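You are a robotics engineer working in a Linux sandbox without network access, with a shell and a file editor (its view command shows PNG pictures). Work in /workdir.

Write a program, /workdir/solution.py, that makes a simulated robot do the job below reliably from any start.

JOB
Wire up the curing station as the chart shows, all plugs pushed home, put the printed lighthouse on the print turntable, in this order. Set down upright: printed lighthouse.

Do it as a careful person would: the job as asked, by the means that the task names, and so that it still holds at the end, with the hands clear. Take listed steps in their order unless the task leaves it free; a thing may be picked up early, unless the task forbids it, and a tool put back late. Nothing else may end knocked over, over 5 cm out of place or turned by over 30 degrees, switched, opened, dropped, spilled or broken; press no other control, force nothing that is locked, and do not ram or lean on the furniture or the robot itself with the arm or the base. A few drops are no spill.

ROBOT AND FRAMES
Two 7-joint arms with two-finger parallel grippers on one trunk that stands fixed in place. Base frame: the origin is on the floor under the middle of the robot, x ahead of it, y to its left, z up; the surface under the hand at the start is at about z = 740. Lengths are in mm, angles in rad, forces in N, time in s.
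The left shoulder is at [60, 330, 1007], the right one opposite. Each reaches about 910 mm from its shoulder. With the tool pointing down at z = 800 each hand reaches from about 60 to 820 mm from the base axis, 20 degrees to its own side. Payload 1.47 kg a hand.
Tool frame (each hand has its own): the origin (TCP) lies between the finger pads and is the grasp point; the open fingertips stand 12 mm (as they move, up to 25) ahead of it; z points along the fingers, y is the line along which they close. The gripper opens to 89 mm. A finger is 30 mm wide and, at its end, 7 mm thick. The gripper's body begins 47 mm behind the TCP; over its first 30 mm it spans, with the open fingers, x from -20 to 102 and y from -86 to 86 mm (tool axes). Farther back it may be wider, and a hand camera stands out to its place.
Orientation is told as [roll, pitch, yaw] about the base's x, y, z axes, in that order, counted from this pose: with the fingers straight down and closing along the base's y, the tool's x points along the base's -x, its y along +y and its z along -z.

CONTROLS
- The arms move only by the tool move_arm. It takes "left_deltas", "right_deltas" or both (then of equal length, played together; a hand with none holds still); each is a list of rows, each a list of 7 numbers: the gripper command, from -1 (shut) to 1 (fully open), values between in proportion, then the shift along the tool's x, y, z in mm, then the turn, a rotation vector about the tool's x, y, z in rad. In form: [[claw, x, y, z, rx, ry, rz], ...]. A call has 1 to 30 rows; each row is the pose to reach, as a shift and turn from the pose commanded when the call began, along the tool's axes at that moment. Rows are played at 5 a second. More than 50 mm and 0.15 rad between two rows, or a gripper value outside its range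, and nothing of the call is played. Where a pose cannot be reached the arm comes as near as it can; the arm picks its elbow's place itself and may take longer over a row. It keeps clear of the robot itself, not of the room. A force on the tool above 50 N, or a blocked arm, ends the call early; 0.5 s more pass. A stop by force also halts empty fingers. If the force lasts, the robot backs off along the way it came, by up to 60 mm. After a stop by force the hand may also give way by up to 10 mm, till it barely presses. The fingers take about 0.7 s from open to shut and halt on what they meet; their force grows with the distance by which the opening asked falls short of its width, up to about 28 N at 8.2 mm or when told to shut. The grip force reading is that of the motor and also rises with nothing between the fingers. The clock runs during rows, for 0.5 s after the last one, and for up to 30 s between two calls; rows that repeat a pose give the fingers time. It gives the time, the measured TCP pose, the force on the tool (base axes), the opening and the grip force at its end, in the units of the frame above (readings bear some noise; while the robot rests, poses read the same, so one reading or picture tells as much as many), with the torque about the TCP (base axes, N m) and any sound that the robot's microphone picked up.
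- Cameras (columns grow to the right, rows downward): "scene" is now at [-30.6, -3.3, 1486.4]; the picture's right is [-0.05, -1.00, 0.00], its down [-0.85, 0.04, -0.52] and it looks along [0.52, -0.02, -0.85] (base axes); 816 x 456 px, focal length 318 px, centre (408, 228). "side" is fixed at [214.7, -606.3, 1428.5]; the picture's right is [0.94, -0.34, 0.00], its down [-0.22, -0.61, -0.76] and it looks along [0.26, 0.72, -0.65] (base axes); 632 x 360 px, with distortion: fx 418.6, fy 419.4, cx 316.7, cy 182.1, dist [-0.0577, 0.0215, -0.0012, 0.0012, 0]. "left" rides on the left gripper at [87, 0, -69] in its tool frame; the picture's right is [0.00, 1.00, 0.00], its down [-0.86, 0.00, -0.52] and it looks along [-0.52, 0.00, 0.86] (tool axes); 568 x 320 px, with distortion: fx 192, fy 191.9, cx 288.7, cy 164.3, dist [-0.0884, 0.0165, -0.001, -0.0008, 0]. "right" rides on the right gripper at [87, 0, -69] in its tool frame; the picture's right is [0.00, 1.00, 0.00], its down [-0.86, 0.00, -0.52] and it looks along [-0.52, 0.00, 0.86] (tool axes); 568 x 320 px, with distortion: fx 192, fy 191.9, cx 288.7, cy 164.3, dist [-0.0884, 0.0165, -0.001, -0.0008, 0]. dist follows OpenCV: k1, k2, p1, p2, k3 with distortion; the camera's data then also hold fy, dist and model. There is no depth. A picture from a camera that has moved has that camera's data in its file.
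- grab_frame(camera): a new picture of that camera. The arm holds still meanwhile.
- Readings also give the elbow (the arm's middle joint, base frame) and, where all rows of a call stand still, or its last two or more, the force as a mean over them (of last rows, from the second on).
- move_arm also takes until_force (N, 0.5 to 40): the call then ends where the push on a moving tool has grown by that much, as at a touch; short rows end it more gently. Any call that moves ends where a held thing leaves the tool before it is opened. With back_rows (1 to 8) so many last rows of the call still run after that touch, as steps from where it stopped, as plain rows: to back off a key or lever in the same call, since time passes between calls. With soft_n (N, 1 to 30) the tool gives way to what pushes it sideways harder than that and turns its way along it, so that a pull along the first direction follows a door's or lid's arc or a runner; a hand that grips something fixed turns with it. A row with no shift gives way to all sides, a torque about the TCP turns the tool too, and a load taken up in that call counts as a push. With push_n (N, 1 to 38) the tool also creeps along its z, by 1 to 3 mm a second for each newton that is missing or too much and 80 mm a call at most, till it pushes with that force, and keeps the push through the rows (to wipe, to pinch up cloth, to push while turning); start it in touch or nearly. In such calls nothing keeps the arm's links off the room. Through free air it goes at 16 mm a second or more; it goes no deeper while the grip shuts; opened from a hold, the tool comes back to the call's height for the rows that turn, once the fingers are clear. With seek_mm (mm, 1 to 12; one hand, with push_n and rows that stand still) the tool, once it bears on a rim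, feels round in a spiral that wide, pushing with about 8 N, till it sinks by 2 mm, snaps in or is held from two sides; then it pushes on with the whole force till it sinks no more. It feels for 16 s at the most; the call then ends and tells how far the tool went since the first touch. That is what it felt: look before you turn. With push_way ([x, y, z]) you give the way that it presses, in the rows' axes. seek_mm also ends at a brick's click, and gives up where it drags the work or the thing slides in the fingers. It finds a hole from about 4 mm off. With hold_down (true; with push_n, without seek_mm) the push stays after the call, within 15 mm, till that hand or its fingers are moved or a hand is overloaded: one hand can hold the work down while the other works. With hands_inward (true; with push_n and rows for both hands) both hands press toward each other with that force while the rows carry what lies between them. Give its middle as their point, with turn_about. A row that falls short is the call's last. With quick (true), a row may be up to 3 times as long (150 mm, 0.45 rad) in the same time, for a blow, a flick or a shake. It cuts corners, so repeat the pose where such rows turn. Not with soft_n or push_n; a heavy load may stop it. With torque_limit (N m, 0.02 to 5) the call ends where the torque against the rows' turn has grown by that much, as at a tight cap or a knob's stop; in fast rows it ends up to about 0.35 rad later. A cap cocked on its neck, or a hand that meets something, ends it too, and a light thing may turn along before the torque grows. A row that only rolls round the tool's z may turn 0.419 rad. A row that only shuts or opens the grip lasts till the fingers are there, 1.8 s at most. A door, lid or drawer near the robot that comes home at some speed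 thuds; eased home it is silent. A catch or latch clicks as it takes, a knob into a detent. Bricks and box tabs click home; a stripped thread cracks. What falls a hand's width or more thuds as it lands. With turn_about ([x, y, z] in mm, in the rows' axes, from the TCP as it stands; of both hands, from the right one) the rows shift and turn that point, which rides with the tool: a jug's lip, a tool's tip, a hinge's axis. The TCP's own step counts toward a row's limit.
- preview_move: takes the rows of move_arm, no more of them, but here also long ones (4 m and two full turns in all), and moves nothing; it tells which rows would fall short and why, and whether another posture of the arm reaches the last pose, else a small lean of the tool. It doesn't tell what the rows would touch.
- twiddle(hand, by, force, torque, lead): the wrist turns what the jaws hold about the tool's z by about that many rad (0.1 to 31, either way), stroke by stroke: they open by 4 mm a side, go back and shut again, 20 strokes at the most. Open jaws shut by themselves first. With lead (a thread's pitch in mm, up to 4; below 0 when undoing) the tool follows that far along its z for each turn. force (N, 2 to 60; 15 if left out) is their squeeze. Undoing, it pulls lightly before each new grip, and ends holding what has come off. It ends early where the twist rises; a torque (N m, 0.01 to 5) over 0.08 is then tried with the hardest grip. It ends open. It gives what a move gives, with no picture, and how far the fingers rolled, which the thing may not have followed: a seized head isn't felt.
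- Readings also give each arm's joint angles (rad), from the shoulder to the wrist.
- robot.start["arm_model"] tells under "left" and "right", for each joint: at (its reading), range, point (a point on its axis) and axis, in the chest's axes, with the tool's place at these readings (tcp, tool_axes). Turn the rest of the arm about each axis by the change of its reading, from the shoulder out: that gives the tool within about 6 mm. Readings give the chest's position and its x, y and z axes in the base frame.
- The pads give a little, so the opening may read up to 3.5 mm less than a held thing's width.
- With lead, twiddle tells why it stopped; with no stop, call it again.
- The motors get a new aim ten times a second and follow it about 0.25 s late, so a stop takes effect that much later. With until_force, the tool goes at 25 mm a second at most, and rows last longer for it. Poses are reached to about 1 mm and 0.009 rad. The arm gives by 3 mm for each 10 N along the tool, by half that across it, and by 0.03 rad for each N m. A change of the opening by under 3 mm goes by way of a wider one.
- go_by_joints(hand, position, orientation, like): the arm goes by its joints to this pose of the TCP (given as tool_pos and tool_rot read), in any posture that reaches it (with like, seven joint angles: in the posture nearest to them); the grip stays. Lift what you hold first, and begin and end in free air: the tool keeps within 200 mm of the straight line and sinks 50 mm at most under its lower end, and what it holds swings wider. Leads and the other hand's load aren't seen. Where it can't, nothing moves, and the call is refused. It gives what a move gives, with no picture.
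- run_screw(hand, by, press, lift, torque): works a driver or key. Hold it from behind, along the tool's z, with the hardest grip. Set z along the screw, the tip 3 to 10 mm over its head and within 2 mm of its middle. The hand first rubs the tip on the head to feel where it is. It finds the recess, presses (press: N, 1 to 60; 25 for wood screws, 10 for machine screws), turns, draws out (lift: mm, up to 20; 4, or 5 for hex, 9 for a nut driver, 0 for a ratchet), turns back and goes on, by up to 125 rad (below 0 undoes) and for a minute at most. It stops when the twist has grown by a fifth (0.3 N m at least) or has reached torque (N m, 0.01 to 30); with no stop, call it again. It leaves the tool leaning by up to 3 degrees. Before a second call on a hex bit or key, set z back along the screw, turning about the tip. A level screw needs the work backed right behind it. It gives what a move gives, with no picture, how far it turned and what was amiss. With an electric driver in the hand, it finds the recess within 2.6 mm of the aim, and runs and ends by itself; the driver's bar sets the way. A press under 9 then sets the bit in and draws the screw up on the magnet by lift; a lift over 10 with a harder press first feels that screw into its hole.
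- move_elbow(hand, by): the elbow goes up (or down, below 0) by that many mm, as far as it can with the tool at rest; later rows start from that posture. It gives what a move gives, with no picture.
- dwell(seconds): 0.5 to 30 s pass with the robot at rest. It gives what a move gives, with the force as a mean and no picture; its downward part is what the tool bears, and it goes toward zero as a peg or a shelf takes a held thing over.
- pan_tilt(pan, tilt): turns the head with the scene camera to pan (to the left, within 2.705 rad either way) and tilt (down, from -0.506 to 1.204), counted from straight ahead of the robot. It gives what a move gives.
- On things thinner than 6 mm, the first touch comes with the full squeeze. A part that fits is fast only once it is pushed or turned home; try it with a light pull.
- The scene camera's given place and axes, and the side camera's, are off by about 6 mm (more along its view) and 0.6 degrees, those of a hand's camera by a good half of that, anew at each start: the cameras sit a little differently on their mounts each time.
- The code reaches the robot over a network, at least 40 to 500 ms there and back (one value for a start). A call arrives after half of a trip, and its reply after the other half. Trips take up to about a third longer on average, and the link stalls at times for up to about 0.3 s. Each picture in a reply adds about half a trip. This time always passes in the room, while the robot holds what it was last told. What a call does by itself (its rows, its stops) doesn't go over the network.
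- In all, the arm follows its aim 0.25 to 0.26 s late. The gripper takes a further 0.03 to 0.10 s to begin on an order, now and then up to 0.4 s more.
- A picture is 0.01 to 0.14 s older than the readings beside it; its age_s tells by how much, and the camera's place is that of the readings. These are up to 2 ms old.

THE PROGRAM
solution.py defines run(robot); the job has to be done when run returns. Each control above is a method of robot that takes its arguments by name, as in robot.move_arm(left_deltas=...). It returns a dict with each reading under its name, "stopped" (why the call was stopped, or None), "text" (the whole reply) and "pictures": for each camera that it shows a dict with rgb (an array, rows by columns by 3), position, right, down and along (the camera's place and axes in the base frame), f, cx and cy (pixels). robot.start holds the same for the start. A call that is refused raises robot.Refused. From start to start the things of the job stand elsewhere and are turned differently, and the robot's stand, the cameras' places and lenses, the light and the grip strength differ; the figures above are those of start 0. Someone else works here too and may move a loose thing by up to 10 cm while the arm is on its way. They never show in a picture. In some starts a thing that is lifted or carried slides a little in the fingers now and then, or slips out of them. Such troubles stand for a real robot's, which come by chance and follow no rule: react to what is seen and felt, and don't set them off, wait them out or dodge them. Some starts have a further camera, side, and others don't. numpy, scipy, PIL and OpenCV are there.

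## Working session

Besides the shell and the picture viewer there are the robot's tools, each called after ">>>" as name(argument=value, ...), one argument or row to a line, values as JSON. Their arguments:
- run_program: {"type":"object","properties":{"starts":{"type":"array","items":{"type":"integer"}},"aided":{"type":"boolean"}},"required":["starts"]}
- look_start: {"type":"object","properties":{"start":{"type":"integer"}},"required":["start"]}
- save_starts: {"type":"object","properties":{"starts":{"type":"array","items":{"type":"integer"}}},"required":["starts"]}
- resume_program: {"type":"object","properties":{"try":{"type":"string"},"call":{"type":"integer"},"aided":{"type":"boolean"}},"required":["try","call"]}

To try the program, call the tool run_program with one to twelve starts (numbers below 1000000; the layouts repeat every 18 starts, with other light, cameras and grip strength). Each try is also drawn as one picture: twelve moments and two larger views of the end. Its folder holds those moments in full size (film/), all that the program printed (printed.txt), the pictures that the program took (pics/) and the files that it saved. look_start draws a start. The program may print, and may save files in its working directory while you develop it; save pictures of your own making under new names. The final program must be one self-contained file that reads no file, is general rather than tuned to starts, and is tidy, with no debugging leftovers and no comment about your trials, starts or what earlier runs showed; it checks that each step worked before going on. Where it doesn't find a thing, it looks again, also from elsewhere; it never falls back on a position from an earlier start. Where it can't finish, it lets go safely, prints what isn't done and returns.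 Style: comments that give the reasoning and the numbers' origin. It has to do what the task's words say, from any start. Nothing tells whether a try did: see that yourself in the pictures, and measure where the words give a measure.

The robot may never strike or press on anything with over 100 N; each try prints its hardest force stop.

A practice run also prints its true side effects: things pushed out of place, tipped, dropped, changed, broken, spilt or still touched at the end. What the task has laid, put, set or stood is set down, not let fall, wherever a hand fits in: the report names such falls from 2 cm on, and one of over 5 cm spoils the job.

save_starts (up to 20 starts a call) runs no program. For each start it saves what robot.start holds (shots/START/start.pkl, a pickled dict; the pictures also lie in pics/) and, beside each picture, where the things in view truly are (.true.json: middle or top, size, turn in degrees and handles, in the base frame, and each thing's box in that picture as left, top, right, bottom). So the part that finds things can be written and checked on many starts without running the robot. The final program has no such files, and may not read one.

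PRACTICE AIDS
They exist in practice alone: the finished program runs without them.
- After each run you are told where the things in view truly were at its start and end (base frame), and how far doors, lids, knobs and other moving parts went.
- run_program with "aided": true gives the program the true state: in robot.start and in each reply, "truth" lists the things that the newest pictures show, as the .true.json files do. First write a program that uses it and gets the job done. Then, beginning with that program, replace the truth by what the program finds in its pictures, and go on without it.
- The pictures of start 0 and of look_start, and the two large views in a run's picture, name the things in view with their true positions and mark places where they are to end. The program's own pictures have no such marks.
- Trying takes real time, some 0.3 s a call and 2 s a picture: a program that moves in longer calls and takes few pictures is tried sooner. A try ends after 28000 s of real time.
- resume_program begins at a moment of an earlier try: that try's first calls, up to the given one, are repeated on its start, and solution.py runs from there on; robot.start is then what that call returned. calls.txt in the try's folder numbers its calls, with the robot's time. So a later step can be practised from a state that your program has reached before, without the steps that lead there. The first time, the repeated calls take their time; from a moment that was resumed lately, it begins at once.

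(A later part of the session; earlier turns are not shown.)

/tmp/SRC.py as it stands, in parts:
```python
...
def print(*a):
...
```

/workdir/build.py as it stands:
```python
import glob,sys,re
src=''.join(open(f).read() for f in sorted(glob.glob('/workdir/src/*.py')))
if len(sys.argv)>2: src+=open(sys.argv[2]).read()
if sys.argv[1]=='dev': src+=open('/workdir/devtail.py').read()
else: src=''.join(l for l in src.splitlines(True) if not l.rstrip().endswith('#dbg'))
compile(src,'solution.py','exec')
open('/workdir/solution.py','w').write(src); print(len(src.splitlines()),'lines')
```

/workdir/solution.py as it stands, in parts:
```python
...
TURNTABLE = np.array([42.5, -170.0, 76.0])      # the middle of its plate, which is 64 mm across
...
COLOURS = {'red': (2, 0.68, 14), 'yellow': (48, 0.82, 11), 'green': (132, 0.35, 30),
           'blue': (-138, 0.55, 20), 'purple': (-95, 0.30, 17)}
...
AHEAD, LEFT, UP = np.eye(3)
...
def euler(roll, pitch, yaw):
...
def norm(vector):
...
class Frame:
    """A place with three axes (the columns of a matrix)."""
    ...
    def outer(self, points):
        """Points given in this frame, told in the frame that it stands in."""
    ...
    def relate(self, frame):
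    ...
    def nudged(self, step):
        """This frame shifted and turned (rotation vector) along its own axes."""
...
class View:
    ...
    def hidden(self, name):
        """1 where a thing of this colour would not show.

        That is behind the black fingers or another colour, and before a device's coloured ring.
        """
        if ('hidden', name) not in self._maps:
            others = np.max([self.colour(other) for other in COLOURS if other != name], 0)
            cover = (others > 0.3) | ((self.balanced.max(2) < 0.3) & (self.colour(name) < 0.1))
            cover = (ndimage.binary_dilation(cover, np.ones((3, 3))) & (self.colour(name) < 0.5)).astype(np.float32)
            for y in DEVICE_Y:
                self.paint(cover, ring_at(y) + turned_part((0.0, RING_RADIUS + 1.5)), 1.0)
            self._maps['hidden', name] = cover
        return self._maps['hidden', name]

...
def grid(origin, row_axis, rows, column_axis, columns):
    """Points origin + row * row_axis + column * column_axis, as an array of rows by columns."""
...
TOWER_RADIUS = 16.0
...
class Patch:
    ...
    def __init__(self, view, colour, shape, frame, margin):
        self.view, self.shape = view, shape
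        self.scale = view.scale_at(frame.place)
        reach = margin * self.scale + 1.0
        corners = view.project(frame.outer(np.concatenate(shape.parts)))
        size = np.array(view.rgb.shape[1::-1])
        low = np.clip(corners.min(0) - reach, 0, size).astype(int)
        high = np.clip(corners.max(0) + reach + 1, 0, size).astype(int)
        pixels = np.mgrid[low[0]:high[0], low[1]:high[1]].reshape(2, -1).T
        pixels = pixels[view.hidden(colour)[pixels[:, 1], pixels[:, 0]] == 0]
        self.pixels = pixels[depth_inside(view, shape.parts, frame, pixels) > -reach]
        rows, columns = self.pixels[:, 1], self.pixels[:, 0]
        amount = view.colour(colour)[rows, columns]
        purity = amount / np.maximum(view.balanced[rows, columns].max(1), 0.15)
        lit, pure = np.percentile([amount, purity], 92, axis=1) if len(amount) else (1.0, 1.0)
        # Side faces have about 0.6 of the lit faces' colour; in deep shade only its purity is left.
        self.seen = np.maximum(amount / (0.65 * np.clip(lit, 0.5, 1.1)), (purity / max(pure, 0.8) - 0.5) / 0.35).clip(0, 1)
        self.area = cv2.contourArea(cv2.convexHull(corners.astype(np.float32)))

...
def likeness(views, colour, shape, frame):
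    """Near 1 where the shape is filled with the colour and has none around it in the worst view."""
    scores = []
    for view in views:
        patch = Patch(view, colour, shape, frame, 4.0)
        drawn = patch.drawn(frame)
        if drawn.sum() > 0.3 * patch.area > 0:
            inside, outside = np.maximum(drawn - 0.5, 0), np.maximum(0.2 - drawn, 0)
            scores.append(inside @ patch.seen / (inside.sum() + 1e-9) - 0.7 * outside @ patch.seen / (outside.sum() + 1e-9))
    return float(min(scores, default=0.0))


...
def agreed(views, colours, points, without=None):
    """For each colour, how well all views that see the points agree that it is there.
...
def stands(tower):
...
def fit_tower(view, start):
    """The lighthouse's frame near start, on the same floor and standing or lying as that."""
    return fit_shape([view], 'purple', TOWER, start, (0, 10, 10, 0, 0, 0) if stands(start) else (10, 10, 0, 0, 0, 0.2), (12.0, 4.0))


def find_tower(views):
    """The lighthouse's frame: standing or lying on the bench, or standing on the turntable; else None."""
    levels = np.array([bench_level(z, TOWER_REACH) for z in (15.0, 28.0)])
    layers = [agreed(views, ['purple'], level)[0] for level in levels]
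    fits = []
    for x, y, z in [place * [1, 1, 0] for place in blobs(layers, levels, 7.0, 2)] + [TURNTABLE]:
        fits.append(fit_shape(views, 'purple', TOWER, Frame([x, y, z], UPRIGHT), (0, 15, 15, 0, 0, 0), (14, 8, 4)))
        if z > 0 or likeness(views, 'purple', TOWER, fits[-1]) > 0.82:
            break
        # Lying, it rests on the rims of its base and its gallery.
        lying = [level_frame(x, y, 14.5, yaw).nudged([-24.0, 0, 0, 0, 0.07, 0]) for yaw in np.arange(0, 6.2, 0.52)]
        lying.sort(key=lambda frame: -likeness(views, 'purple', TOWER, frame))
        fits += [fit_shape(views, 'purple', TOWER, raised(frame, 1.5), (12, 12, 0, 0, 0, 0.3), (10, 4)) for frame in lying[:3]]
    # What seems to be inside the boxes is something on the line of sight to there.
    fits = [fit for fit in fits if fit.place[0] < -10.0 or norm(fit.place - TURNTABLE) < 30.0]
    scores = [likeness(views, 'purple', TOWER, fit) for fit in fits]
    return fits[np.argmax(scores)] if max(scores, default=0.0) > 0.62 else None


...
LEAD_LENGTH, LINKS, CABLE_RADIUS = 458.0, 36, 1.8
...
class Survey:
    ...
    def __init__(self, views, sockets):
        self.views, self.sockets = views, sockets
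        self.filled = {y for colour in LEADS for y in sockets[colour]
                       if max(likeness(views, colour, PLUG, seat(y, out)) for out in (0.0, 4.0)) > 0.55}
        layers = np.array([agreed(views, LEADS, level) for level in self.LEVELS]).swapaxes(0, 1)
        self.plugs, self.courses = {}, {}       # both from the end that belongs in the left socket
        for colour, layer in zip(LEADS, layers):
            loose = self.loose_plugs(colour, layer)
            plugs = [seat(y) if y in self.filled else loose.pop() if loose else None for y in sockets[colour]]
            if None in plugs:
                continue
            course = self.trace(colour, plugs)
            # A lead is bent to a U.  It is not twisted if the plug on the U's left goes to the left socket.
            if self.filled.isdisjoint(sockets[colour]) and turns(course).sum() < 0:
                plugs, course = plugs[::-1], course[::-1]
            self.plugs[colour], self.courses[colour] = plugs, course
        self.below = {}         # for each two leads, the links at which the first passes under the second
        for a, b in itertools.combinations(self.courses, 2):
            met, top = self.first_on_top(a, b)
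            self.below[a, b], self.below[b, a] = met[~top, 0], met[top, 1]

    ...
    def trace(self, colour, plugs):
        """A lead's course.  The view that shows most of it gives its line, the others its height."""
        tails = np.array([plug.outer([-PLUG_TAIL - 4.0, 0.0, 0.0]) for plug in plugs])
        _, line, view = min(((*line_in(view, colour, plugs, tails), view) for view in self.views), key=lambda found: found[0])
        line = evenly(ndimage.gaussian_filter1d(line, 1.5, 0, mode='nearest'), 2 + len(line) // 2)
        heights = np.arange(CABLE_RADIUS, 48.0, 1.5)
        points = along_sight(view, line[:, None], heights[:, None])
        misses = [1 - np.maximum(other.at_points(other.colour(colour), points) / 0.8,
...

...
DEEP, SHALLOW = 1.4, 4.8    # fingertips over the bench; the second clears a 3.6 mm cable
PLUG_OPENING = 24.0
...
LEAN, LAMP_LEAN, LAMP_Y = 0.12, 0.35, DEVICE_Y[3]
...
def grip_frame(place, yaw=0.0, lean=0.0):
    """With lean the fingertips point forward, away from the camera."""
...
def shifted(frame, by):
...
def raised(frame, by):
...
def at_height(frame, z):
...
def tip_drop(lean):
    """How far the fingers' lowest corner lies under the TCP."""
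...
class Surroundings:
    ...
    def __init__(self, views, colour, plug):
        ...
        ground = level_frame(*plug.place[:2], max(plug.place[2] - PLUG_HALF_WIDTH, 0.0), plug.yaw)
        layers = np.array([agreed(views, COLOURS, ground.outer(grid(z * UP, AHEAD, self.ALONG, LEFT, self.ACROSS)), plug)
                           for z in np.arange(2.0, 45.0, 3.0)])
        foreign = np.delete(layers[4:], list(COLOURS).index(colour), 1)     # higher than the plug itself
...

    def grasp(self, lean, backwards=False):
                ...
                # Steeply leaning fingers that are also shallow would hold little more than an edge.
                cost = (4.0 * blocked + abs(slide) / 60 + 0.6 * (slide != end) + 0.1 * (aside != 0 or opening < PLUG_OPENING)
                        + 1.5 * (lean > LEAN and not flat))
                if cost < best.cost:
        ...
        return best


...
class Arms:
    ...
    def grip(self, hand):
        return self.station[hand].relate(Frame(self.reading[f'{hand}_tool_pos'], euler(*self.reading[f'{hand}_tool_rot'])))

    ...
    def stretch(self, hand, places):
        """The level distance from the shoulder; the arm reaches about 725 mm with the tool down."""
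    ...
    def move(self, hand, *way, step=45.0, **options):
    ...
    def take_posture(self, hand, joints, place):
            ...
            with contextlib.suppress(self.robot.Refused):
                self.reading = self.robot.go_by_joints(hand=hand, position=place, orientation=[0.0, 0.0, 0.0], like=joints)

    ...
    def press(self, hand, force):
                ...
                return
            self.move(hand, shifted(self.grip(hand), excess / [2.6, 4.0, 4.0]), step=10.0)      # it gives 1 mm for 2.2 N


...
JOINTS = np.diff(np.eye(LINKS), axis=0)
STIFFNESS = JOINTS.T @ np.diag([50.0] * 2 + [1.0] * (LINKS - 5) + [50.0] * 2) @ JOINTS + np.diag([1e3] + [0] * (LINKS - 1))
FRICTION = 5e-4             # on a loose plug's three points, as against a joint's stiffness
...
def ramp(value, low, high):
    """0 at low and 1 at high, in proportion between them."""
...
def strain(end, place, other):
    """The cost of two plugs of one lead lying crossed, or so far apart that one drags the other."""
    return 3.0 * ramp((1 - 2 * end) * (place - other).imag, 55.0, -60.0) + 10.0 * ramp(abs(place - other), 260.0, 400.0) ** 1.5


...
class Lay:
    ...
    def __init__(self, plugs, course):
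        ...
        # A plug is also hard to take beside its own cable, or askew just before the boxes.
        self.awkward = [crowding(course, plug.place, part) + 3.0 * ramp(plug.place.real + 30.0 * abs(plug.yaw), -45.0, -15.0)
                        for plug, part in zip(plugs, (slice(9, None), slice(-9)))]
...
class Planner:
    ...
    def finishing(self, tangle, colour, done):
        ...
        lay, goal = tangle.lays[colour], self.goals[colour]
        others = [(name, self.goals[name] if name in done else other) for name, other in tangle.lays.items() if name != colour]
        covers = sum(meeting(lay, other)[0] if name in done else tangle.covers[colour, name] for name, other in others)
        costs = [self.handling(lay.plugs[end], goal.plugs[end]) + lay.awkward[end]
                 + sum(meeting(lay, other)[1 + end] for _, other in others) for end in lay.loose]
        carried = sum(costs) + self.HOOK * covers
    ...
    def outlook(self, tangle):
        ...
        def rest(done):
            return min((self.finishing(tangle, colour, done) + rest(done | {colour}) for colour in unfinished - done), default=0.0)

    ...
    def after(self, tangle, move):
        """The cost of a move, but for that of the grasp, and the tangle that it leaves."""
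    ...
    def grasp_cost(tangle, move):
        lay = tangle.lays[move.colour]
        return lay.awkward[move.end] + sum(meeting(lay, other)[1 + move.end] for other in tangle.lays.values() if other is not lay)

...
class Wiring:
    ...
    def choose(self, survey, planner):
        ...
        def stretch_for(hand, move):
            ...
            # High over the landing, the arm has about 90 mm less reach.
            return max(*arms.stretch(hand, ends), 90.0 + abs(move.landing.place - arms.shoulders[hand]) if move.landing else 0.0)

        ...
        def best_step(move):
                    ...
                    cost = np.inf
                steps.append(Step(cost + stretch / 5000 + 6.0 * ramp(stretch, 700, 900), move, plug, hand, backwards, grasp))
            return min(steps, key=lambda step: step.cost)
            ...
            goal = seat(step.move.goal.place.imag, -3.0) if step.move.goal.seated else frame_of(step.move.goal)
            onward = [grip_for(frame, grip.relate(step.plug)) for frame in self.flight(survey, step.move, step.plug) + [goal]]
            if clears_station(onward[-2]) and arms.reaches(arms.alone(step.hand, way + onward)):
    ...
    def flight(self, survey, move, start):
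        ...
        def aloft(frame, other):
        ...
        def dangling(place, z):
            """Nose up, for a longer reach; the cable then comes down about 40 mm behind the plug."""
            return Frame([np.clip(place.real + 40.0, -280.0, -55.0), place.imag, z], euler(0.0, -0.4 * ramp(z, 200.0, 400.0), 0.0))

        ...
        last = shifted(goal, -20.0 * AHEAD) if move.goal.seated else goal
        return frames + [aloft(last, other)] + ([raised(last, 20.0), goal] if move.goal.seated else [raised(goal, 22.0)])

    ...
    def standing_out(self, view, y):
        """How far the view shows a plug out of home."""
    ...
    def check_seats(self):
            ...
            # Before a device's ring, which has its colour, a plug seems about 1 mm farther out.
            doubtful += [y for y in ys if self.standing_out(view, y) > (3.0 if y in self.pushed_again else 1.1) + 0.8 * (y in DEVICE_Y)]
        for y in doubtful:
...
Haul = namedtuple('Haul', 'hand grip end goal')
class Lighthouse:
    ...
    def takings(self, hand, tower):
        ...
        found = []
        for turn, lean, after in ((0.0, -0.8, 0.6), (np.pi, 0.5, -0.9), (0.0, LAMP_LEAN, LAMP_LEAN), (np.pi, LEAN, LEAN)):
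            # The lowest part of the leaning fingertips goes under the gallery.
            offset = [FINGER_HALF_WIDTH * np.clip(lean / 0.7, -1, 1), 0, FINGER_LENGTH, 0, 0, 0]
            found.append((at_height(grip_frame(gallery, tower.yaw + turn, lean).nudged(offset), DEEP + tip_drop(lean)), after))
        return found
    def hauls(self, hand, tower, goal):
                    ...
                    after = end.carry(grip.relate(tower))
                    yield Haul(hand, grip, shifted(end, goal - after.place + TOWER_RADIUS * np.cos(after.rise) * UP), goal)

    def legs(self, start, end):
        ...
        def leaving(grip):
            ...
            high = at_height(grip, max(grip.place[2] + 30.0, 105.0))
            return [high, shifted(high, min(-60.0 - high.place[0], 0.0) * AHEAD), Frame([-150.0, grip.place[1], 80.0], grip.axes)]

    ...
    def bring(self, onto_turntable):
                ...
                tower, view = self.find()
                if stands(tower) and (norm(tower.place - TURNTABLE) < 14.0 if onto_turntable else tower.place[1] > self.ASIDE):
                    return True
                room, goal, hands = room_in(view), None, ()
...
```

```bash
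cd /workdir && cp solution.py /tmp/before.py && python3 - <<'E'
import glob
def sub(a,b):
    hits=[f for f in glob.glob('src/*.py') if a in open(f).read()]
    assert len(hits)==1,(a,hits)
    s=open(hits[0]).read(); assert s.count(a)==1,a; open(hits[0],'w').write(s.replace(a,b))
def brk(a,b,col=None,op=''):
    """break the line between a and b; continuation at the column of the innermost open bracket"""
    hits=[(f,l) for f in glob.glob('src/*.py') for l in open(f).read().splitlines() if a+' '+b in l and len(l)>120 and '#dbg' not in l]
    assert len(hits)==1,(a,b,hits)
    f,l=hits[0]; i=l.index(a+' '+b)+len(a); st=[]
    for k,c in enumerate(l[:i]):
        if c in '([{': st.append(k)
        if c in ')]}': st.pop()
    new=l[:i]+'\n'+' '*(st[-1]+1)+l[i+1:]
    s=open(f).read(); open(f,'w').write(s.replace(l,new))
brk("0.5, 1.1)),","(purity")
brk("(inside.sum() + 1e-9)","- 0.7")
brk("TOWER, start,","(0, 10, 10")
brk("(10, 4))","for frame in lying")
brk("in self.views),","key=lambda found")
sub("""        layers = np.array([agreed(views, COLOURS, ground.outer(grid(z * UP, AHEAD, self.ALONG, LEFT, self.ACROSS)), plug)
                           for z in np.arange(2.0, 45.0, 3.0)])""","""        levels = [ground.outer(grid(z * UP, AHEAD, self.ALONG, LEFT, self.ACROSS)) for z in np.arange(2.0, 45.0, 3.0)]
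        layers = np.array([agreed(views, COLOURS, level, plug) for level in levels])""")
sub("""+ 0.6 * (slide != end) + 0.1 * (aside != 0 or opening < PLUG_OPENING)
                        + 1.5""","""+ 0.6 * (slide != end)
                        + 0.1 * (aside != 0 or opening < PLUG_OPENING) + 1.5""")
brk("_tool_pos'],","euler(")
brk("position=place,","orientation=")
sub("""            self.move(hand, shifted(self.grip(hand), excess / [2.6, 4.0, 4.0]), step=10.0)      # it gives 1 mm for 2.2 N
""","""            # The arm gives by 1 mm for 2.2 N; slightly shorter steps do not overshoot.
            self.move(hand, shifted(self.grip(hand), excess / [2.6, 4.0, 4.0]), step=10.0)
""")
sub("STIFFNESS = JOINTS.T @ np.diag([50.0] * 2 + [1.0] * (LINKS - 5) + [50.0] * 2) @ JOINTS + np.diag([1e3] + [0] * (LINKS - 1))",
    "STIFFNESS = (JOINTS.T @ np.diag([50.0] * 2 + [1.0] * (LINKS - 5) + [50.0] * 2) @ JOINTS\n             + np.diag([1e3] + [0] * (LINKS - 1)))      # the first link is held")
sub("    return 3.0 * ramp((1 - 2 * end) * (place - other).imag, 55.0, -60.0) + 10.0 * ramp(abs(place - other), 260.0, 400.0) ** 1.5",
    "    return (3.0 * ramp((1 - 2 * end) * (place - other).imag, 55.0, -60.0)\n            + 10.0 * ramp(abs(place - other), 260.0, 400.0) ** 1.5)")
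brk("plug.place, part)","+ 3.0")
brk("else other)","for name, other in tangle")
brk("rest(done | {colour})","for colour in")
brk("[1 + move.end]","for other in")
brk("in tangle.lays.items()","for end in lay.loose")
brk("stretch(hand, ends),","90.0 +")
brk("700, 900),","move, plug")
brk("grip.relate(step.plug))","for frame in")
brk("place.imag, z],","euler(0.0, -0.4")
sub("        return frames + [aloft(last, other)] + ([raised(last, 20.0), goal] if move.goal.seated else [raised(goal, 22.0)])",
    "        frames.append(aloft(last, other))\n        return frames + ([raised(last, 20.0), goal] if move.goal.seated else [raised(goal, 22.0)])")
brk("for y in ys if self.standing_out(view, y)","> (3.0")
brk("(np.pi, 0.5, -0.9),","(0.0, LAMP_LEAN")
sub("            found.append((at_height(grip_frame(gallery, tower.yaw + turn, lean).nudged(offset), DEEP + tip_drop(lean)), after))",
    "            grip = grip_frame(gallery, tower.yaw + turn, lean).nudged(offset)\n            found.append((at_height(grip, DEEP + tip_drop(lean)), after))")
sub("                    yield Haul(hand, grip, shifted(end, goal - after.place + TOWER_RADIUS * np.cos(after.rise) * UP), goal)",
    "                    end = shifted(end, goal - after.place + TOWER_RADIUS * np.cos(after.rise) * UP)\n                    yield Haul(hand, grip, end, goal)")
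brk("0.0) * AHEAD),","Frame([-150.0")
sub("                if stands(tower) and (norm(tower.place - TURNTABLE) < 14.0 if onto_turntable else tower.place[1] > self.ASIDE):\n",
    "                there = norm(tower.place - TURNTABLE) < 14.0 if onto_turntable else tower.place[1] > self.ASIDE\n                if there and stands(tower):\n")
E
python3 build.py final; awk 'length>120 {print FNR": "$0}' solution.py; python3 - <<'E'
import ast,difflib
a,b=(ast.unparse(ast.parse(open(f).read())).splitlines() for f in ('/tmp/before.py','/workdir/solution.py'))
print('\n'.join(l for l in difflib.unified_diff(a,b,lineterm='',n=0) if not l.startswith('@@')))
# unused names
import re,collections
src=open('/workdir/solution.py').read(); t=ast.parse(src)
names=set()
for n in ast.walk(t):
    if isinstance(n,(ast.FunctionDef,ast.ClassDef)): names.add(n.name)
    if isinstance(n,ast.Name) and isinstance(n.ctx,ast.Store): names.add(n.id)
    if isinstance(n,ast.alias): names.add(n.asname or n.name)
print([n for n in names if len(re.findall(r'\b'+n+r'\b',src))<2])
E
python3 build.py dev; mkdir -p old/src_025; cp src/*.py old/src_025/
```

```text
1931 lines
--- 
+++ 
-        layers = np.array([agreed(views, COLOURS, ground.outer(grid(z * UP, AHEAD, self.ALONG, LEFT, self.ACROSS)), plug) for z in np.arange(2.0, 45.0, 3.0)])
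+        levels = [ground.outer(grid(z * UP, AHEAD, self.ALONG, LEFT, self.ACROSS)) for z in np.arange(2.0, 45.0, 3.0)]
+        layers = np.array([agreed(views, COLOURS, level, plug) for level in levels])
-        return frames + [aloft(last, other)] + ([raised(last, 20.0), goal] if move.goal.seated else [raised(goal, 22.0)])
+        frames.append(aloft(last, other))
+        return frames + ([raised(last, 20.0), goal] if move.goal.seated else [raised(goal, 22.0)])
-            found.append((at_height(grip_frame(gallery, tower.yaw + turn, lean).nudged(offset), DEEP + tip_drop(lean)), after))
+            grip = grip_frame(gallery, tower.yaw + turn, lean).nudged(offset)
+            found.append((at_height(grip, DEEP + tip_drop(lean)), after))
-                    yield Haul(hand, grip, shifted(end, goal - after.place + TOWER_RADIUS * np.cos(after.rise) * UP), goal)
+                    end = shifted(end, goal - after.place + TOWER_RADIUS * np.cos(after.rise) * UP)
+                    yield Haul(hand, grip, end, goal)
-                if stands(tower) and (norm(tower.place - TURNTABLE) < 14.0 if onto_turntable else tower.place[1] > self.ASIDE):
+                there = norm(tower.place - TURNTABLE) < 14.0 if onto_turntable else tower.place[1] > self.ASIDE
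+                if there and stands(tower):
[]
2039 lines
```

>>> run_program(
  starts=[324,325,326,327,328,329,330,331,332,333,334,335],
)

```text
start 324: the program ran to its end; ended at 790 s after 420 calls; force stops 0; side effects: none; picture: runs/025_start324/film.png
truly, at the start (base frame, mm): red lead middle [275.0, -8.0, 742.0]; red plug middle [391.0, 28.0, 747.0], turned -89.0 degrees; red plug middle [392.0, -38.0, 747.0], turned -89.0 degrees; green lead middle [388.0, -211.0, 743.0]; green plug middle [490.0, -146.0, 747.0], turned -74.0 degrees; green plug middle [509.0, -210.0, 747.0], turned -74.0 degrees; blue lead middle [364.0, 203.0, 743.0]; blue plug middle [465.0, 269.0, 747.0], turned -72.0 degrees; blue plug middle [485.0, 206.0, 747.0], turned -72.0 degrees; yellow lead middle [415.0, -64.0, 745.0]; yellow plug middle [529.0, -29.0, 747.0], turned -89.0 degrees; yellow plug middle [531.0, -95.0, 747.0], turned -89.0 degrees; printed lighthouse middle [326.0, 312.0, 770.0], turned -150.0 degrees; print turntable top [626.0, -155.0, 816.0], turned -90.0 degrees; long mould wall middle [461.0, -445.0, 773.0], turned -90.0 degrees; short mould wall middle [415.0, -445.0, 773.0], turned -90.0 degrees
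truly, at the end (base frame, mm): red lead middle [466.0, 193.0, 758.0]; red plug middle [569.0, 305.0, 776.0], turned -90.0 degrees; red plug middle [569.0, 84.0, 776.0], turned -90.0 degrees; green lead middle [463.0, -56.0, 756.0]; green plug middle [569.0, 38.0, 776.0], turned -90.0 degrees; green plug middle [569.0, -155.0, 776.0], turned -90.0 degrees; blue lead middle [463.0, 90.0, 756.0]; blue plug middle [568.0, 185.0, 776.0], turned -90.0 degrees; blue plug middle [569.0, -8.0, 776.0], turned -90.0 degrees; yellow lead middle [467.0, -167.0, 755.0]; yellow plug middle [569.0, -54.0, 776.0], turned -90.0 degrees; yellow plug middle [569.0, -275.0, 776.0], turned -90.0 degrees; printed lighthouse middle [627.0, -155.0, 846.0], turned 161.0 degrees; print turntable top [626.0, -155.0, 816.0], turned -90.0 degrees; short mould wall middle [369.0, -445.0, 773.0], turned -90.0 degrees; short mould wall middle [415.0, -445.0, 773.0], turned -90.0 degrees
Pushing the green plug home again.
Pushing the red plug home again.
Pushing the green plug home again.
Done: all plugs are home, and the lighthouse stands on the turntable.
cpu 75 s, wall 38:13 +1846

start 325: the program ran to its end; ended at 1097 s after 511 calls; force stops 1, the hardest at 50 N; side effects: none; picture: runs/025_start325/film.png
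truly, at the start (base frame, mm): red lead middle [423.0, 17.0, 744.0]; red plug middle [514.0, 78.0, 747.0], turned -57.0 degrees; red plug middle [549.0, 23.0, 747.0], turned -57.0 degrees; green lead middle [379.0, -183.0, 743.0]; green plug middle [500.0, -180.0, 747.0], turned -104.0 degrees; green plug middle [483.0, -243.0, 747.0], turned -104.0 degrees; blue lead middle [287.0, 150.0, 743.0]; blue plug middle [397.0, 198.0, 747.0], turned -82.0 degrees; blue plug middle [406.0, 133.0, 747.0], turned -82.0 degrees; yellow lead middle [364.0, -1.0, 743.0]; yellow plug middle [483.0, -20.0, 747.0], turned -115.0 degrees; yellow plug middle [455.0, -80.0, 747.0], turned -115.0 degrees; printed lighthouse middle [501.0, 271.0, 770.0], turned -73.0 degrees; print turntable top [625.0, -205.0, 816.0], turned -90.0 degrees; enamel pot middle [328.0, 430.0, 761.0], turned -90.0 degrees; red tape gun middle [512.0, 449.0, 769.0], turned 10.0 degrees
truly, at the end (base frame, mm): red lead middle [469.0, 154.0, 755.0]; red plug middle [569.0, 255.0, 775.0], turned -90.0 degrees; red plug middle [569.0, 34.0, 776.0], turned -90.0 degrees; green lead middle [463.0, -107.0, 756.0]; green plug middle [569.0, -12.0, 776.0], turned -90.0 degrees; green plug middle [569.0, -205.0, 776.0], turned -90.0 degrees; blue lead middle [462.0, 40.0, 757.0]; blue plug middle [568.0, 135.0, 775.0], turned -90.0 degrees; blue plug middle [569.0, -58.0, 776.0], turned -90.0 degrees; yellow lead middle [467.0, -213.0, 757.0]; yellow plug middle [569.0, -104.0, 776.0], turned -90.0 degrees; yellow plug middle [569.0, -325.0, 776.0], turned -90.0 degrees; printed lighthouse middle [626.0, -204.0, 846.0], turned -129.0 degrees; print turntable top [625.0, -205.0, 816.0], turned -90.0 degrees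; enamel pot middle [328.0, 430.0, 761.0], turned -90.0 degrees; short mould wall middle [369.0, -495.0, 773.0], turned -90.0 degrees
Trying anew: stopped in row 8 (left hand): the held thing left the tool; the commanded pose is now the measured one.
Trying anew: the hand met something beside the lighthouse.
Trying anew: the hand met something beside the lighthouse.
Trying anew: the hand met something beside the lighthouse.
Trying anew: the lighthouse could not be moved.
Trying anew: the hand met something beside the lighthouse.
Trying anew: stopped in row 7 (left hand): the force on the tool passed its limit at 50 N (the readings are from after the stop); the commanded pose is now the measured one.
Pushing the blue plug home again.
Pushing the red plug home again.
Done: all plugs are home, and the lighthouse stands on the turntable.
cpu 111 s, wall 37:34 +2762

start 326: the program ran to its end; ended at 780 s after 331 calls; force stops 0; side effects: none; picture: runs/025_start326/film.png
truly, at the start (base frame, mm): red lead middle [469.0, 67.0, 743.0]; red plug middle [580.0, 114.0, 747.0], turned -83.0 degrees; red plug middle [588.0, 49.0, 747.0], turned -83.0 degrees; green lead middle [463.0, -260.0, 743.0]; green plug middle [569.0, -202.0, 747.0], turned -72.0 degrees; green plug middle [583.0, -266.0, 747.0], turned -78.0 degrees; blue lead middle [395.0, 233.0, 743.0]; blue plug middle [511.0, 199.0, 747.0], turned -122.0 degrees; blue plug middle [476.0, 143.0, 747.0], turned -122.0 degrees; yellow lead middle [509.0, -167.0, 743.0]; yellow plug middle [604.0, -94.0, 747.0], turned -67.0 degrees; yellow plug middle [629.0, -155.0, 747.0], turned -67.0 degrees; printed lighthouse middle [571.0, 321.0, 770.0], turned 19.0 degrees; print turntable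 top [725.0, -205.0, 816.0], turned -90.0 degrees; enamel pot middle [428.0, 430.0, 761.0], turned -90.0 degrees
truly, at the end (base frame, mm): red lead middle [567.0, 143.0, 757.0]; red plug middle [669.0, 255.0, 776.0], turned -90.0 degrees; red plug middle [669.0, 34.0, 776.0], turned -90.0 degrees; green lead middle [563.0, -108.0, 757.0]; green plug middle [669.0, -12.0, 776.0], turned -90.0 degrees; green plug middle [669.0, -205.0, 776.0], turned -90.0 degrees; blue lead middle [563.0, 37.0, 757.0]; blue plug middle [669.0, 135.0, 776.0], turned -90.0 degrees; blue plug middle [669.0, -58.0, 776.0], turned -90.0 degrees; yellow lead middle [567.0, -213.0, 757.0]; yellow plug middle [669.0, -104.0, 776.0], turned -90.0 degrees; yellow plug middle [669.0, -325.0, 776.0], turned -90.0 degrees; printed lighthouse middle [727.0, -204.0, 846.0], turned 12.0 degrees; print turntable top [725.0, -205.0, 816.0], turned -90.0 degrees; enamel pot middle [428.0, 430.0, 761.0], turned -90.0 degrees; short mould wall middle [469.0, -495.0, 773.0], turned -90.0 degrees
Done: all plugs are home, and the lighthouse stands on the turntable.
cpu 84 s, wall 38:13 +1777

start 327: the program ran to its end; ended at 845 s after 397 calls; force stops 0; side effects: none; picture: runs/025_start327/film.png
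truly, at the start (base frame, mm): red lead middle [245.0, -39.0, 743.0]; red plug middle [366.0, -46.0, 747.0], turned -109.0 degrees; red plug middle [344.0, -108.0, 747.0], turned -109.0 degrees; green lead middle [288.0, -253.0, 743.0]; green plug middle [397.0, -203.0, 747.0], turned -81.0 degrees; green plug middle [407.0, -268.0, 747.0], turned -81.0 degrees; blue lead middle [345.0, 127.0, 743.0]; blue plug middle [449.0, 190.0, 747.0], turned -74.0 degrees; blue plug middle [466.0, 127.0, 747.0], turned -74.0 degrees; yellow lead middle [347.0, -96.0, 743.0]; yellow plug middle [460.0, -55.0, 747.0], turned -86.0 degrees; yellow plug middle [465.0, -121.0, 747.0], turned -86.0 degrees; printed lighthouse middle [368.0, 257.0, 770.0], turned 126.0 degrees; print turntable top [576.0, -205.0, 816.0], turned -90.0 degrees
truly, at the end (base frame, mm): red lead middle [416.0, 145.0, 757.0]; red plug middle [519.0, 255.0, 776.0], turned -90.0 degrees; red plug middle [519.0, 34.0, 776.0], turned -90.0 degrees; green lead middle [413.0, -109.0, 758.0]; green plug middle [519.0, -12.0, 776.0], turned -90.0 degrees; green plug middle [519.0, -205.0, 776.0], turned -90.0 degrees; blue lead middle [413.0, 38.0, 756.0]; blue plug middle [519.0, 135.0, 776.0], turned -90.0 degrees; blue plug middle [519.0, -58.0, 776.0], turned -90.0 degrees; yellow lead middle [418.0, -214.0, 755.0]; yellow plug middle [519.0, -104.0, 776.0], turned -90.0 degrees; yellow plug middle [519.0, -325.0, 776.0], turned -90.0 degrees; printed lighthouse middle [576.0, -204.0, 846.0], turned 112.0 degrees; print turntable top [576.0, -205.0, 816.0], turned -90.0 degrees; short mould wall middle [319.0, -495.0, 773.0], turned -90.0 degrees; enamel pot middle [278.0, 430.0, 761.0], turned -90.0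 degrees
The red plug has shifted in the fingers.
Pushing the yellow plug home again.
Done: all plugs are home, and the lighthouse stands on the turntable.
cpu 88 s, wall 36:53 +2584

start 328: the program ran to its end; ended at 752 s after 353 calls; force stops 0; side effects: none; picture: runs/025_start328/film.png
truly, at the start (base frame, mm): red lead middle [311.0, 103.0, 743.0]; red plug middle [429.0, 80.0, 747.0], turned -117.0 degrees; red plug middle [400.0, 21.0, 747.0], turned -117.0 degrees; green lead middle [346.0, -202.0, 743.0]; green plug middle [449.0, -141.0, 747.0], turned -75.0 degrees; green plug middle [466.0, -205.0, 747.0], turned -75.0 degrees; blue lead middle [388.0, 304.0, 743.0]; blue plug middle [503.0, 267.0, 747.0], turned -123.0 degrees; blue plug middle [467.0, 212.0, 747.0], turned -123.0 degrees; yellow lead middle [348.0, 6.0, 743.0]; yellow plug middle [469.0, -21.0, 747.0], turned -126.0 degrees; yellow plug middle [430.0, -74.0, 747.0], turned -126.0 degrees; printed lighthouse middle [380.0, 169.0, 770.0], turned -149.0 degrees; print turntable top [576.0, -155.0, 816.0], turned -90.0 degrees; long mould wall middle [411.0, -445.0, 773.0], turned -90.0 degrees; long mould wall middle [457.0, -445.0, 773.0], turned -90.0 degrees
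truly, at the end (base frame, mm): red lead middle [417.0, 193.0, 756.0]; red plug middle [519.0, 305.0, 776.0], turned -90.0 degrees; red plug middle [519.0, 84.0, 776.0], turned -90.0 degrees; green lead middle [413.0, -56.0, 756.0]; green plug middle [519.0, 38.0, 776.0], turned -90.0 degrees; green plug middle [519.0, -155.0, 776.0], turned -90.0 degrees; blue lead middle [412.0, 86.0, 758.0]; blue plug middle [519.0, 185.0, 776.0], turned -90.0 degrees; blue plug middle [519.0, -8.0, 776.0], turned -90.0 degrees; yellow lead middle [418.0, -170.0, 758.0]; yellow plug middle [519.0, -54.0, 776.0], turned -90.0 degrees; yellow plug middle [519.0, -275.0, 776.0], turned -90.0 degrees; printed lighthouse middle [575.0, -158.0, 846.0], turned -117.0 degrees; print turntable top [576.0, -155.0, 816.0], turned -90.0 degrees; short mould wall middle [319.0, -445.0, 773.0], turned -90.0 degrees; short mould wall middle [365.0, -445.0, 773.0], turned -90.0 degrees
Done: all plugs are home, and the lighthouse stands on the turntable.
cpu 82 s, wall 37:28 +2093

start 329: the program ran to its end; ended at 865 s after 336 calls; force stops 0; side effects: none; picture: runs/025_start329/film.png
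truly, at the start (base frame, mm): red lead middle [329.0, 71.0, 744.0]; red plug middle [448.0, 81.0, 747.0], turned -100.0 degrees; red plug middle [438.0, 16.0, 747.0], turned -102.0 degrees; green lead middle [325.0, -259.0, 743.0]; green plug middle [426.0, -193.0, 747.0], turned -73.0 degrees; green plug middle [445.0, -256.0, 747.0], turned -73.0 degrees; blue lead middle [418.0, 84.0, 743.0]; blue plug middle [539.0, 91.0, 747.0], turned -103.0 degrees; blue plug middle [523.0, 26.0, 747.0], turned -103.0 degrees; yellow lead middle [344.0, -65.0, 743.0]; yellow plug middle [464.0, -69.0, 747.0], turned -108.0 degrees; yellow plug middle [444.0, -132.0, 747.0], turned -108.0 degrees; printed lighthouse middle [521.0, 274.0, 770.0], turned 170.0 degrees; print turntable top [626.0, -205.0, 816.0], turned -90.0 degrees; enamel pot middle [328.0, 430.0, 761.0], turned -90.0 degrees; red tape gun middle [512.0, 449.0, 769.0], turned 10.0 degrees
truly, at the end (base frame, mm): red lead middle [466.0, 145.0, 759.0]; red plug middle [569.0, 255.0, 776.0], turned -90.0 degrees; red plug middle [569.0, 34.0, 776.0], turned 87.0 degrees; green lead middle [463.0, -106.0, 757.0]; green plug middle [569.0, -12.0, 776.0], turned -90.0 degrees; green plug middle [569.0, -205.0, 777.0], turned -90.0 degrees; blue lead middle [463.0, 39.0, 756.0]; blue plug middle [569.0, 135.0, 776.0], turned -90.0 degrees; blue plug middle [569.0, -58.0, 776.0], turned -90.0 degrees; yellow lead middle [467.0, -213.0, 758.0]; yellow plug middle [569.0, -104.0, 776.0], turned -90.0 degrees; yellow plug middle [569.0, -325.0, 776.0], turned -90.0 degrees; printed lighthouse middle [629.0, -204.0, 846.0], turned 130.0 degrees; print turntable top [626.0, -205.0, 816.0], turned -90.0 degrees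; enamel pot middle [328.0, 430.0, 761.0], turned -90.0 degrees; short mould wall middle [369.0, -495.0, 773.0], turned -90.0 degrees
Done: all plugs are home, and the lighthouse stands on the turntable.
cpu 86 s, wall 37:34 +2055

start 330: the program ran to its end; ended at 807 s after 345 calls; force stops 0; side effects: none; picture: runs/025_start330/film.png
truly, at the start (base frame, mm): red lead middle [464.0, 31.0, 748.0]; red plug middle [584.0, 8.0, 747.0], turned -120.0 degrees; red plug middle [550.0, -49.0, 747.0], turned -120.0 degrees; green lead middle [381.0, -331.0, 743.0]; green plug middle [488.0, -274.0, 747.0], turned -78.0 degrees; green plug middle [502.0, -339.0, 747.0], turned -78.0 degrees; blue lead middle [365.0, 49.0, 743.0]; blue plug middle [483.0, 76.0, 747.0], turned -93.0 degrees; blue plug middle [479.0, 10.0, 747.0], turned -93.0 degrees; yellow lead middle [411.0, -106.0, 743.0]; yellow plug middle [531.0, -97.0, 747.0], turned -101.0 degrees; yellow plug middle [518.0, -161.0, 747.0], turned -101.0 degrees; printed lighthouse middle [462.0, 244.0, 770.0], turned -30.0 degrees; print turntable top [676.0, -255.0, 816.0], turned -90.0 degrees; enamel pot middle [378.0, 380.0, 761.0], turned -90.0 degrees; short mould wall middle [419.0, -545.0, 773.0], turned -90.0 degrees
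truly, at the end (base frame, mm): red lead middle [516.0, 90.0, 759.0]; red plug middle [619.0, 205.0, 776.0], turned -90.0 degrees; red plug middle [619.0, -16.0, 776.0], turned -90.0 degrees; green lead middle [513.0, -159.0, 758.0]; green plug middle [619.0, -62.0, 776.0], turned -90.0 degrees; green plug middle [619.0, -255.0, 776.0], turned -90.0 degrees; blue lead middle [513.0, -13.0, 757.0]; blue plug middle [619.0, 85.0, 776.0], turned -90.0 degrees; blue plug middle [619.0, -108.0, 776.0], turned -90.0 degrees; yellow lead middle [517.0, -263.0, 758.0]; yellow plug middle [619.0, -154.0, 776.0], turned -90.0 degrees; yellow plug middle [619.0, -375.0, 776.0], turned -90.0 degrees; printed lighthouse middle [677.0, -254.0, 846.0], turned -29.0 degrees; print turntable top [676.0, -255.0, 816.0], turned -90.0 degrees; enamel pot middle [378.0, 380.0, 761.0], turned -90.0 degrees; enamel pot middle [373.0, 460.0, 761.0], turned -90.0 degrees
Done: all plugs are home, and the lighthouse stands on the turntable.
cpu 92 s, wall 36:54 +1909

start 331: the program ran to its end; ended at 716 s after 330 calls; force stops 0; side effects: none; picture: runs/025_start331/film.png
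truly, at the start (base frame, mm): red lead middle [362.0, 139.0, 744.0]; red plug middle [473.0, 92.0, 747.0], turned -129.0 degrees; red plug middle [431.0, 40.0, 747.0], turned -129.0 degrees; green lead middle [286.0, -257.0, 743.0]; green plug middle [391.0, -198.0, 747.0], turned -76.0 degrees; green plug middle [407.0, -262.0, 747.0], turned -76.0 degrees; blue lead middle [353.0, 124.0, 745.0]; blue plug middle [434.0, 211.0, 747.0], turned -59.0 degrees; blue plug middle [470.0, 158.0, 748.0], turned -58.0 degrees; yellow lead middle [346.0, -32.0, 743.0]; yellow plug middle [460.0, -72.0, 747.0], turned -126.0 degrees; yellow plug middle [421.0, -126.0, 747.0], turned -126.0 degrees; printed lighthouse middle [415.0, 328.0, 770.0], turned 93.0 degrees; print turntable top [576.0, -205.0, 816.0], turned -90.0 degrees; red tape gun middle [462.0, 449.0, 769.0], turned 10.0 degrees; enamel pot middle [278.0, 430.0, 761.0], turned -90.0 degrees
truly, at the end (base frame, mm): red lead middle [416.0, 144.0, 756.0]; red plug middle [519.0, 255.0, 776.0], turned -90.0 degrees; red plug middle [519.0, 34.0, 776.0], turned -90.0 degrees; green lead middle [413.0, -107.0, 757.0]; green plug middle [519.0, -12.0, 776.0], turned -90.0 degrees; green plug middle [519.0, -205.0, 776.0], turned -90.0 degrees; blue lead middle [413.0, 35.0, 757.0]; blue plug middle [518.0, 135.0, 777.0], turned -90.0 degrees; blue plug middle [518.0, -58.0, 777.0], turned -90.0 degrees; yellow lead middle [417.0, -212.0, 758.0]; yellow plug middle [519.0, -104.0, 776.0], turned -90.0 degrees; yellow plug middle [519.0, -325.0, 776.0], turned -90.0 degrees; printed lighthouse middle [577.0, -206.0, 846.0], turned 45.0 degrees; print turntable top [576.0, -205.0, 816.0], turned -90.0 degrees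; short mould wall middle [319.0, -495.0, 773.0], turned -90.0 degrees; short mould wall middle [365.0, -495.0, 773.0], turned -90.0 degrees
Done: all plugs are home, and the lighthouse stands on the turntable.
cpu 80 s, wall 38:09 +2144

start 332: the program ran to its end; ended at 713 s after 325 calls; force stops 0; side effects: none; picture: runs/025_start332/film.png
truly, at the start (base frame, mm): red lead middle [322.0, 57.0, 743.0]; red plug middle [437.0, 20.0, 747.0], turned -123.0 degrees; red plug middle [401.0, -35.0, 747.0], turned -123.0 degrees; green lead middle [326.0, -337.0, 743.0]; green plug middle [413.0, -254.0, 747.0], turned -62.0 degrees; green plug middle [444.0, -312.0, 747.0], turned -62.0 degrees; blue lead middle [274.0, 123.0, 744.0]; blue plug middle [389.0, 162.0, 747.0], turned -88.0 degrees; blue plug middle [392.0, 96.0, 747.0], turned -87.0 degrees; yellow lead middle [309.0, -131.0, 743.0]; yellow plug middle [429.0, -119.0, 747.0], turned -100.0 degrees; yellow plug middle [418.0, -184.0, 747.0], turned -100.0 degrees; printed lighthouse middle [298.0, 253.0, 770.0], turned 28.0 degrees; print turntable top [576.0, -255.0, 816.0], turned -90.0 degrees; red tape gun middle [462.0, 399.0, 769.0], turned 10.0 degrees; enamel pot middle [278.0, 380.0, 761.0], turned -90.0 degrees
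truly, at the end (base frame, mm): red lead middle [417.0, 96.0, 757.0]; red plug middle [519.0, 205.0, 776.0], turned -90.0 degrees; red plug middle [519.0, -16.0, 776.0], turned -90.0 degrees; green lead middle [413.0, -158.0, 757.0]; green plug middle [519.0, -62.0, 776.0], turned -90.0 degrees; green plug middle [519.0, -255.0, 776.0], turned -90.0 degrees; blue lead middle [413.0, -13.0, 758.0]; blue plug middle [518.0, 85.0, 777.0], turned -90.0 degrees; blue plug middle [519.0, -108.0, 776.0], turned -90.0 degrees; yellow lead middle [417.0, -262.0, 757.0]; yellow plug middle [519.0, -154.0, 776.0], turned -90.0 degrees; yellow plug middle [519.0, -375.0, 776.0], turned -90.0 degrees; printed lighthouse middle [576.0, -257.0, 846.0], turned 28.0 degrees; print turntable top [576.0, -255.0, 816.0], turned -90.0 degrees; enamel pot middle [278.0, 380.0, 761.0], turned -90.0 degrees; enamel pot middle [273.0, 460.0, 761.0], turned -90.0 degrees
Done: all plugs are home, and the lighthouse stands on the turntable.
cpu 86 s, wall 36:51 +2183

start 333: the program ran to its end; ended at 818 s after 368 calls; force stops 0; side effects: none; picture: runs/025_start333/film.png
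truly, at the start (base frame, mm): red lead middle [259.0, 121.0, 743.0]; red plug middle [373.0, 161.0, 747.0], turned -86.0 degrees; red plug middle [377.0, 95.0, 747.0], turned -86.0 degrees; green lead middle [294.0, -128.0, 743.0]; green plug middle [413.0, -106.0, 747.0], turned -96.0 degrees; green plug middle [406.0, -172.0, 747.0], turned -96.0 degrees; blue lead middle [329.0, 296.0, 743.0]; blue plug middle [449.0, 284.0, 747.0], turned -112.0 degrees; blue plug middle [424.0, 222.0, 747.0], turned -112.0 degrees; yellow lead middle [309.0, -35.0, 743.0]; yellow plug middle [405.0, 38.0, 747.0], turned -68.0 degrees; yellow plug middle [429.0, -23.0, 747.0], turned -68.0 degrees; printed lighthouse middle [369.0, 384.0, 770.0], turned -177.0 degrees; print turntable top [576.0, -105.0, 816.0], turned -90.0 degrees; long mould wall middle [457.0, -395.0, 773.0], turned -90.0 degrees; long mould wall middle [411.0, -395.0, 773.0], turned -90.0 degrees
truly, at the end (base frame, mm): red lead middle [416.0, 243.0, 757.0]; red plug middle [519.0, 355.0, 776.0], turned -90.0 degrees; red plug middle [519.0, 134.0, 776.0], turned -90.0 degrees; green lead middle [413.0, -6.0, 758.0]; green plug middle [519.0, 88.0, 776.0], turned -90.0 degrees; green plug middle [518.0, -105.0, 777.0], turned -90.0 degrees; blue lead middle [413.0, 138.0, 757.0]; blue plug middle [519.0, 235.0, 776.0], turned -90.0 degrees; blue plug middle [518.0, 42.0, 776.0], turned -90.0 degrees; yellow lead middle [417.0, -113.0, 756.0]; yellow plug middle [519.0, -4.0, 776.0], turned -90.0 degrees; yellow plug middle [519.0, -225.0, 776.0], turned -90.0 degrees; printed lighthouse middle [577.0, -103.0, 846.0], turned -177.0 degrees; print turntable top [576.0, -105.0, 816.0], turned -90.0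 degrees; short mould wall middle [319.0, -395.0, 773.0], turned -90.0 degrees; short mould wall middle [365.0, -395.0, 773.0], turned -90.0 degrees
Done: all plugs are home, and the lighthouse stands on the turntable.
cpu 89 s, wall 37:31 +2334

start 334: the program ran to its end; ended at 815 s after 346 calls; force stops 0; side effects: none; picture: runs/025_start334/film.png
truly, at the start (base frame, mm): red lead middle [427.0, 189.0, 743.0]; red plug middle [540.0, 147.0, 747.0], turned -125.0 degrees; red plug middle [502.0, 94.0, 747.0], turned -125.0 degrees; green lead middle [432.0, -220.0, 743.0]; green plug middle [538.0, -163.0, 747.0], turned -77.0 degrees; green plug middle [553.0, -227.0, 747.0], turned -77.0 degrees; blue lead middle [370.0, 226.0, 744.0]; blue plug middle [451.0, 316.0, 747.0], turned -58.0 degrees; blue plug middle [486.0, 259.0, 747.0], turned -57.0 degrees; yellow lead middle [488.0, 8.0, 743.0]; yellow plug middle [604.0, -23.0, 747.0], turned -121.0 degrees; yellow plug middle [571.0, -80.0, 747.0], turned -121.0 degrees; printed lighthouse middle [500.0, 387.0, 770.0], turned -158.0 degrees; print turntable top [676.0, -105.0, 816.0], turned -90.0 degrees; enamel pot middle [378.0, 530.0, 761.0], turned -90.0 degrees; red tape gun middle [562.0, 549.0, 769.0], turned 10.0 degrees
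truly, at the end (base frame, mm): red lead middle [517.0, 243.0, 756.0]; red plug middle [619.0, 355.0, 776.0], turned -90.0 degrees; red plug middle [619.0, 134.0, 776.0], turned -90.0 degrees; green lead middle [513.0, -10.0, 758.0]; green plug middle [619.0, 88.0, 776.0], turned -90.0 degrees; green plug middle [618.0, -105.0, 777.0], turned -90.0 degrees; blue lead middle [513.0, 137.0, 757.0]; blue plug middle [619.0, 235.0, 776.0], turned -90.0 degrees; blue plug middle [619.0, 42.0, 776.0], turned -90.0 degrees; yellow lead middle [517.0, -113.0, 756.0]; yellow plug middle [619.0, -4.0, 776.0], turned -90.0 degrees; yellow plug middle [619.0, -225.0, 776.0], turned -90.0 degrees; printed lighthouse middle [675.0, -104.0, 846.0], turned -148.0 degrees; print turntable top [676.0, -105.0, 816.0], turned -90.0 degrees; short mould wall middle [419.0, -395.0, 773.0], turned -90.0 degrees; short mould wall middle [465.0, -395.0, 773.0], turned -90.0 degrees
Done: all plugs are home, and the lighthouse stands on the turntable.
cpu 82 s, wall 36:54 +1894

start 335: the program ran to its end; ended at 726 s after 341 calls; force stops 0; side effects: none; picture: runs/025_start335/film.png
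truly, at the start (base frame, mm): red lead middle [312.0, -28.0, 744.0]; red plug middle [429.0, 30.0, 747.0], turned -79.0 degrees; red plug middle [420.0, -38.0, 747.0], turned -69.0 degrees; green lead middle [264.0, -92.0, 745.0]; green plug middle [382.0, -119.0, 747.0], turned -119.0 degrees; green plug middle [349.0, -178.0, 747.0], turned -122.0 degrees; blue lead middle [353.0, 197.0, 743.0]; blue plug middle [457.0, 259.0, 747.0], turned -75.0 degrees; blue plug middle [473.0, 195.0, 747.0], turned -75.0 degrees; yellow lead middle [340.0, -92.0, 754.0]; yellow plug middle [451.0, -84.0, 749.0], turned -102.0 degrees; yellow plug middle [457.0, -134.0, 750.0], turned -106.0 degrees; printed lighthouse middle [390.0, 290.0, 770.0], turned -68.0 degrees; print turntable top [576.0, -205.0, 816.0], turned -90.0 degrees; red tape gun middle [462.0, 449.0, 769.0], turned 10.0 degrees; enamel pot middle [278.0, 430.0, 761.0], turned -90.0 degrees
truly, at the end (base frame, mm): red lead middle [417.0, 145.0, 755.0]; red plug middle [519.0, 255.0, 776.0], turned -90.0 degrees; red plug middle [519.0, 34.0, 776.0], turned -90.0 degrees; green lead middle [413.0, -113.0, 761.0]; green plug middle [519.0, -205.0, 776.0], turned 171.0 degrees; green plug middle [519.0, -12.0, 775.0], turned 9.0 degrees; blue lead middle [413.0, 35.0, 757.0]; blue plug middle [519.0, 135.0, 776.0], turned -90.0 degrees; blue plug middle [519.0, -58.0, 776.0], turned -90.0 degrees; yellow lead middle [416.0, -211.0, 763.0]; yellow plug middle [519.0, -104.0, 776.0], turned -90.0 degrees; yellow plug middle [518.0, -325.0, 777.0], turned -90.0 degrees; printed lighthouse middle [575.0, -205.0, 846.0], turned 170.0 degrees; print turntable top [576.0, -205.0, 816.0], turned -90.0 degrees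; short mould wall middle [319.0, -495.0, 773.0], turned -90.0 degrees; short mould wall middle [365.0, -495.0, 773.0], turned -90.0 degrees
Done: all plugs are home, and the lighthouse stands on the turntable.
cpu 78 s, wall 38:12 +1797
```

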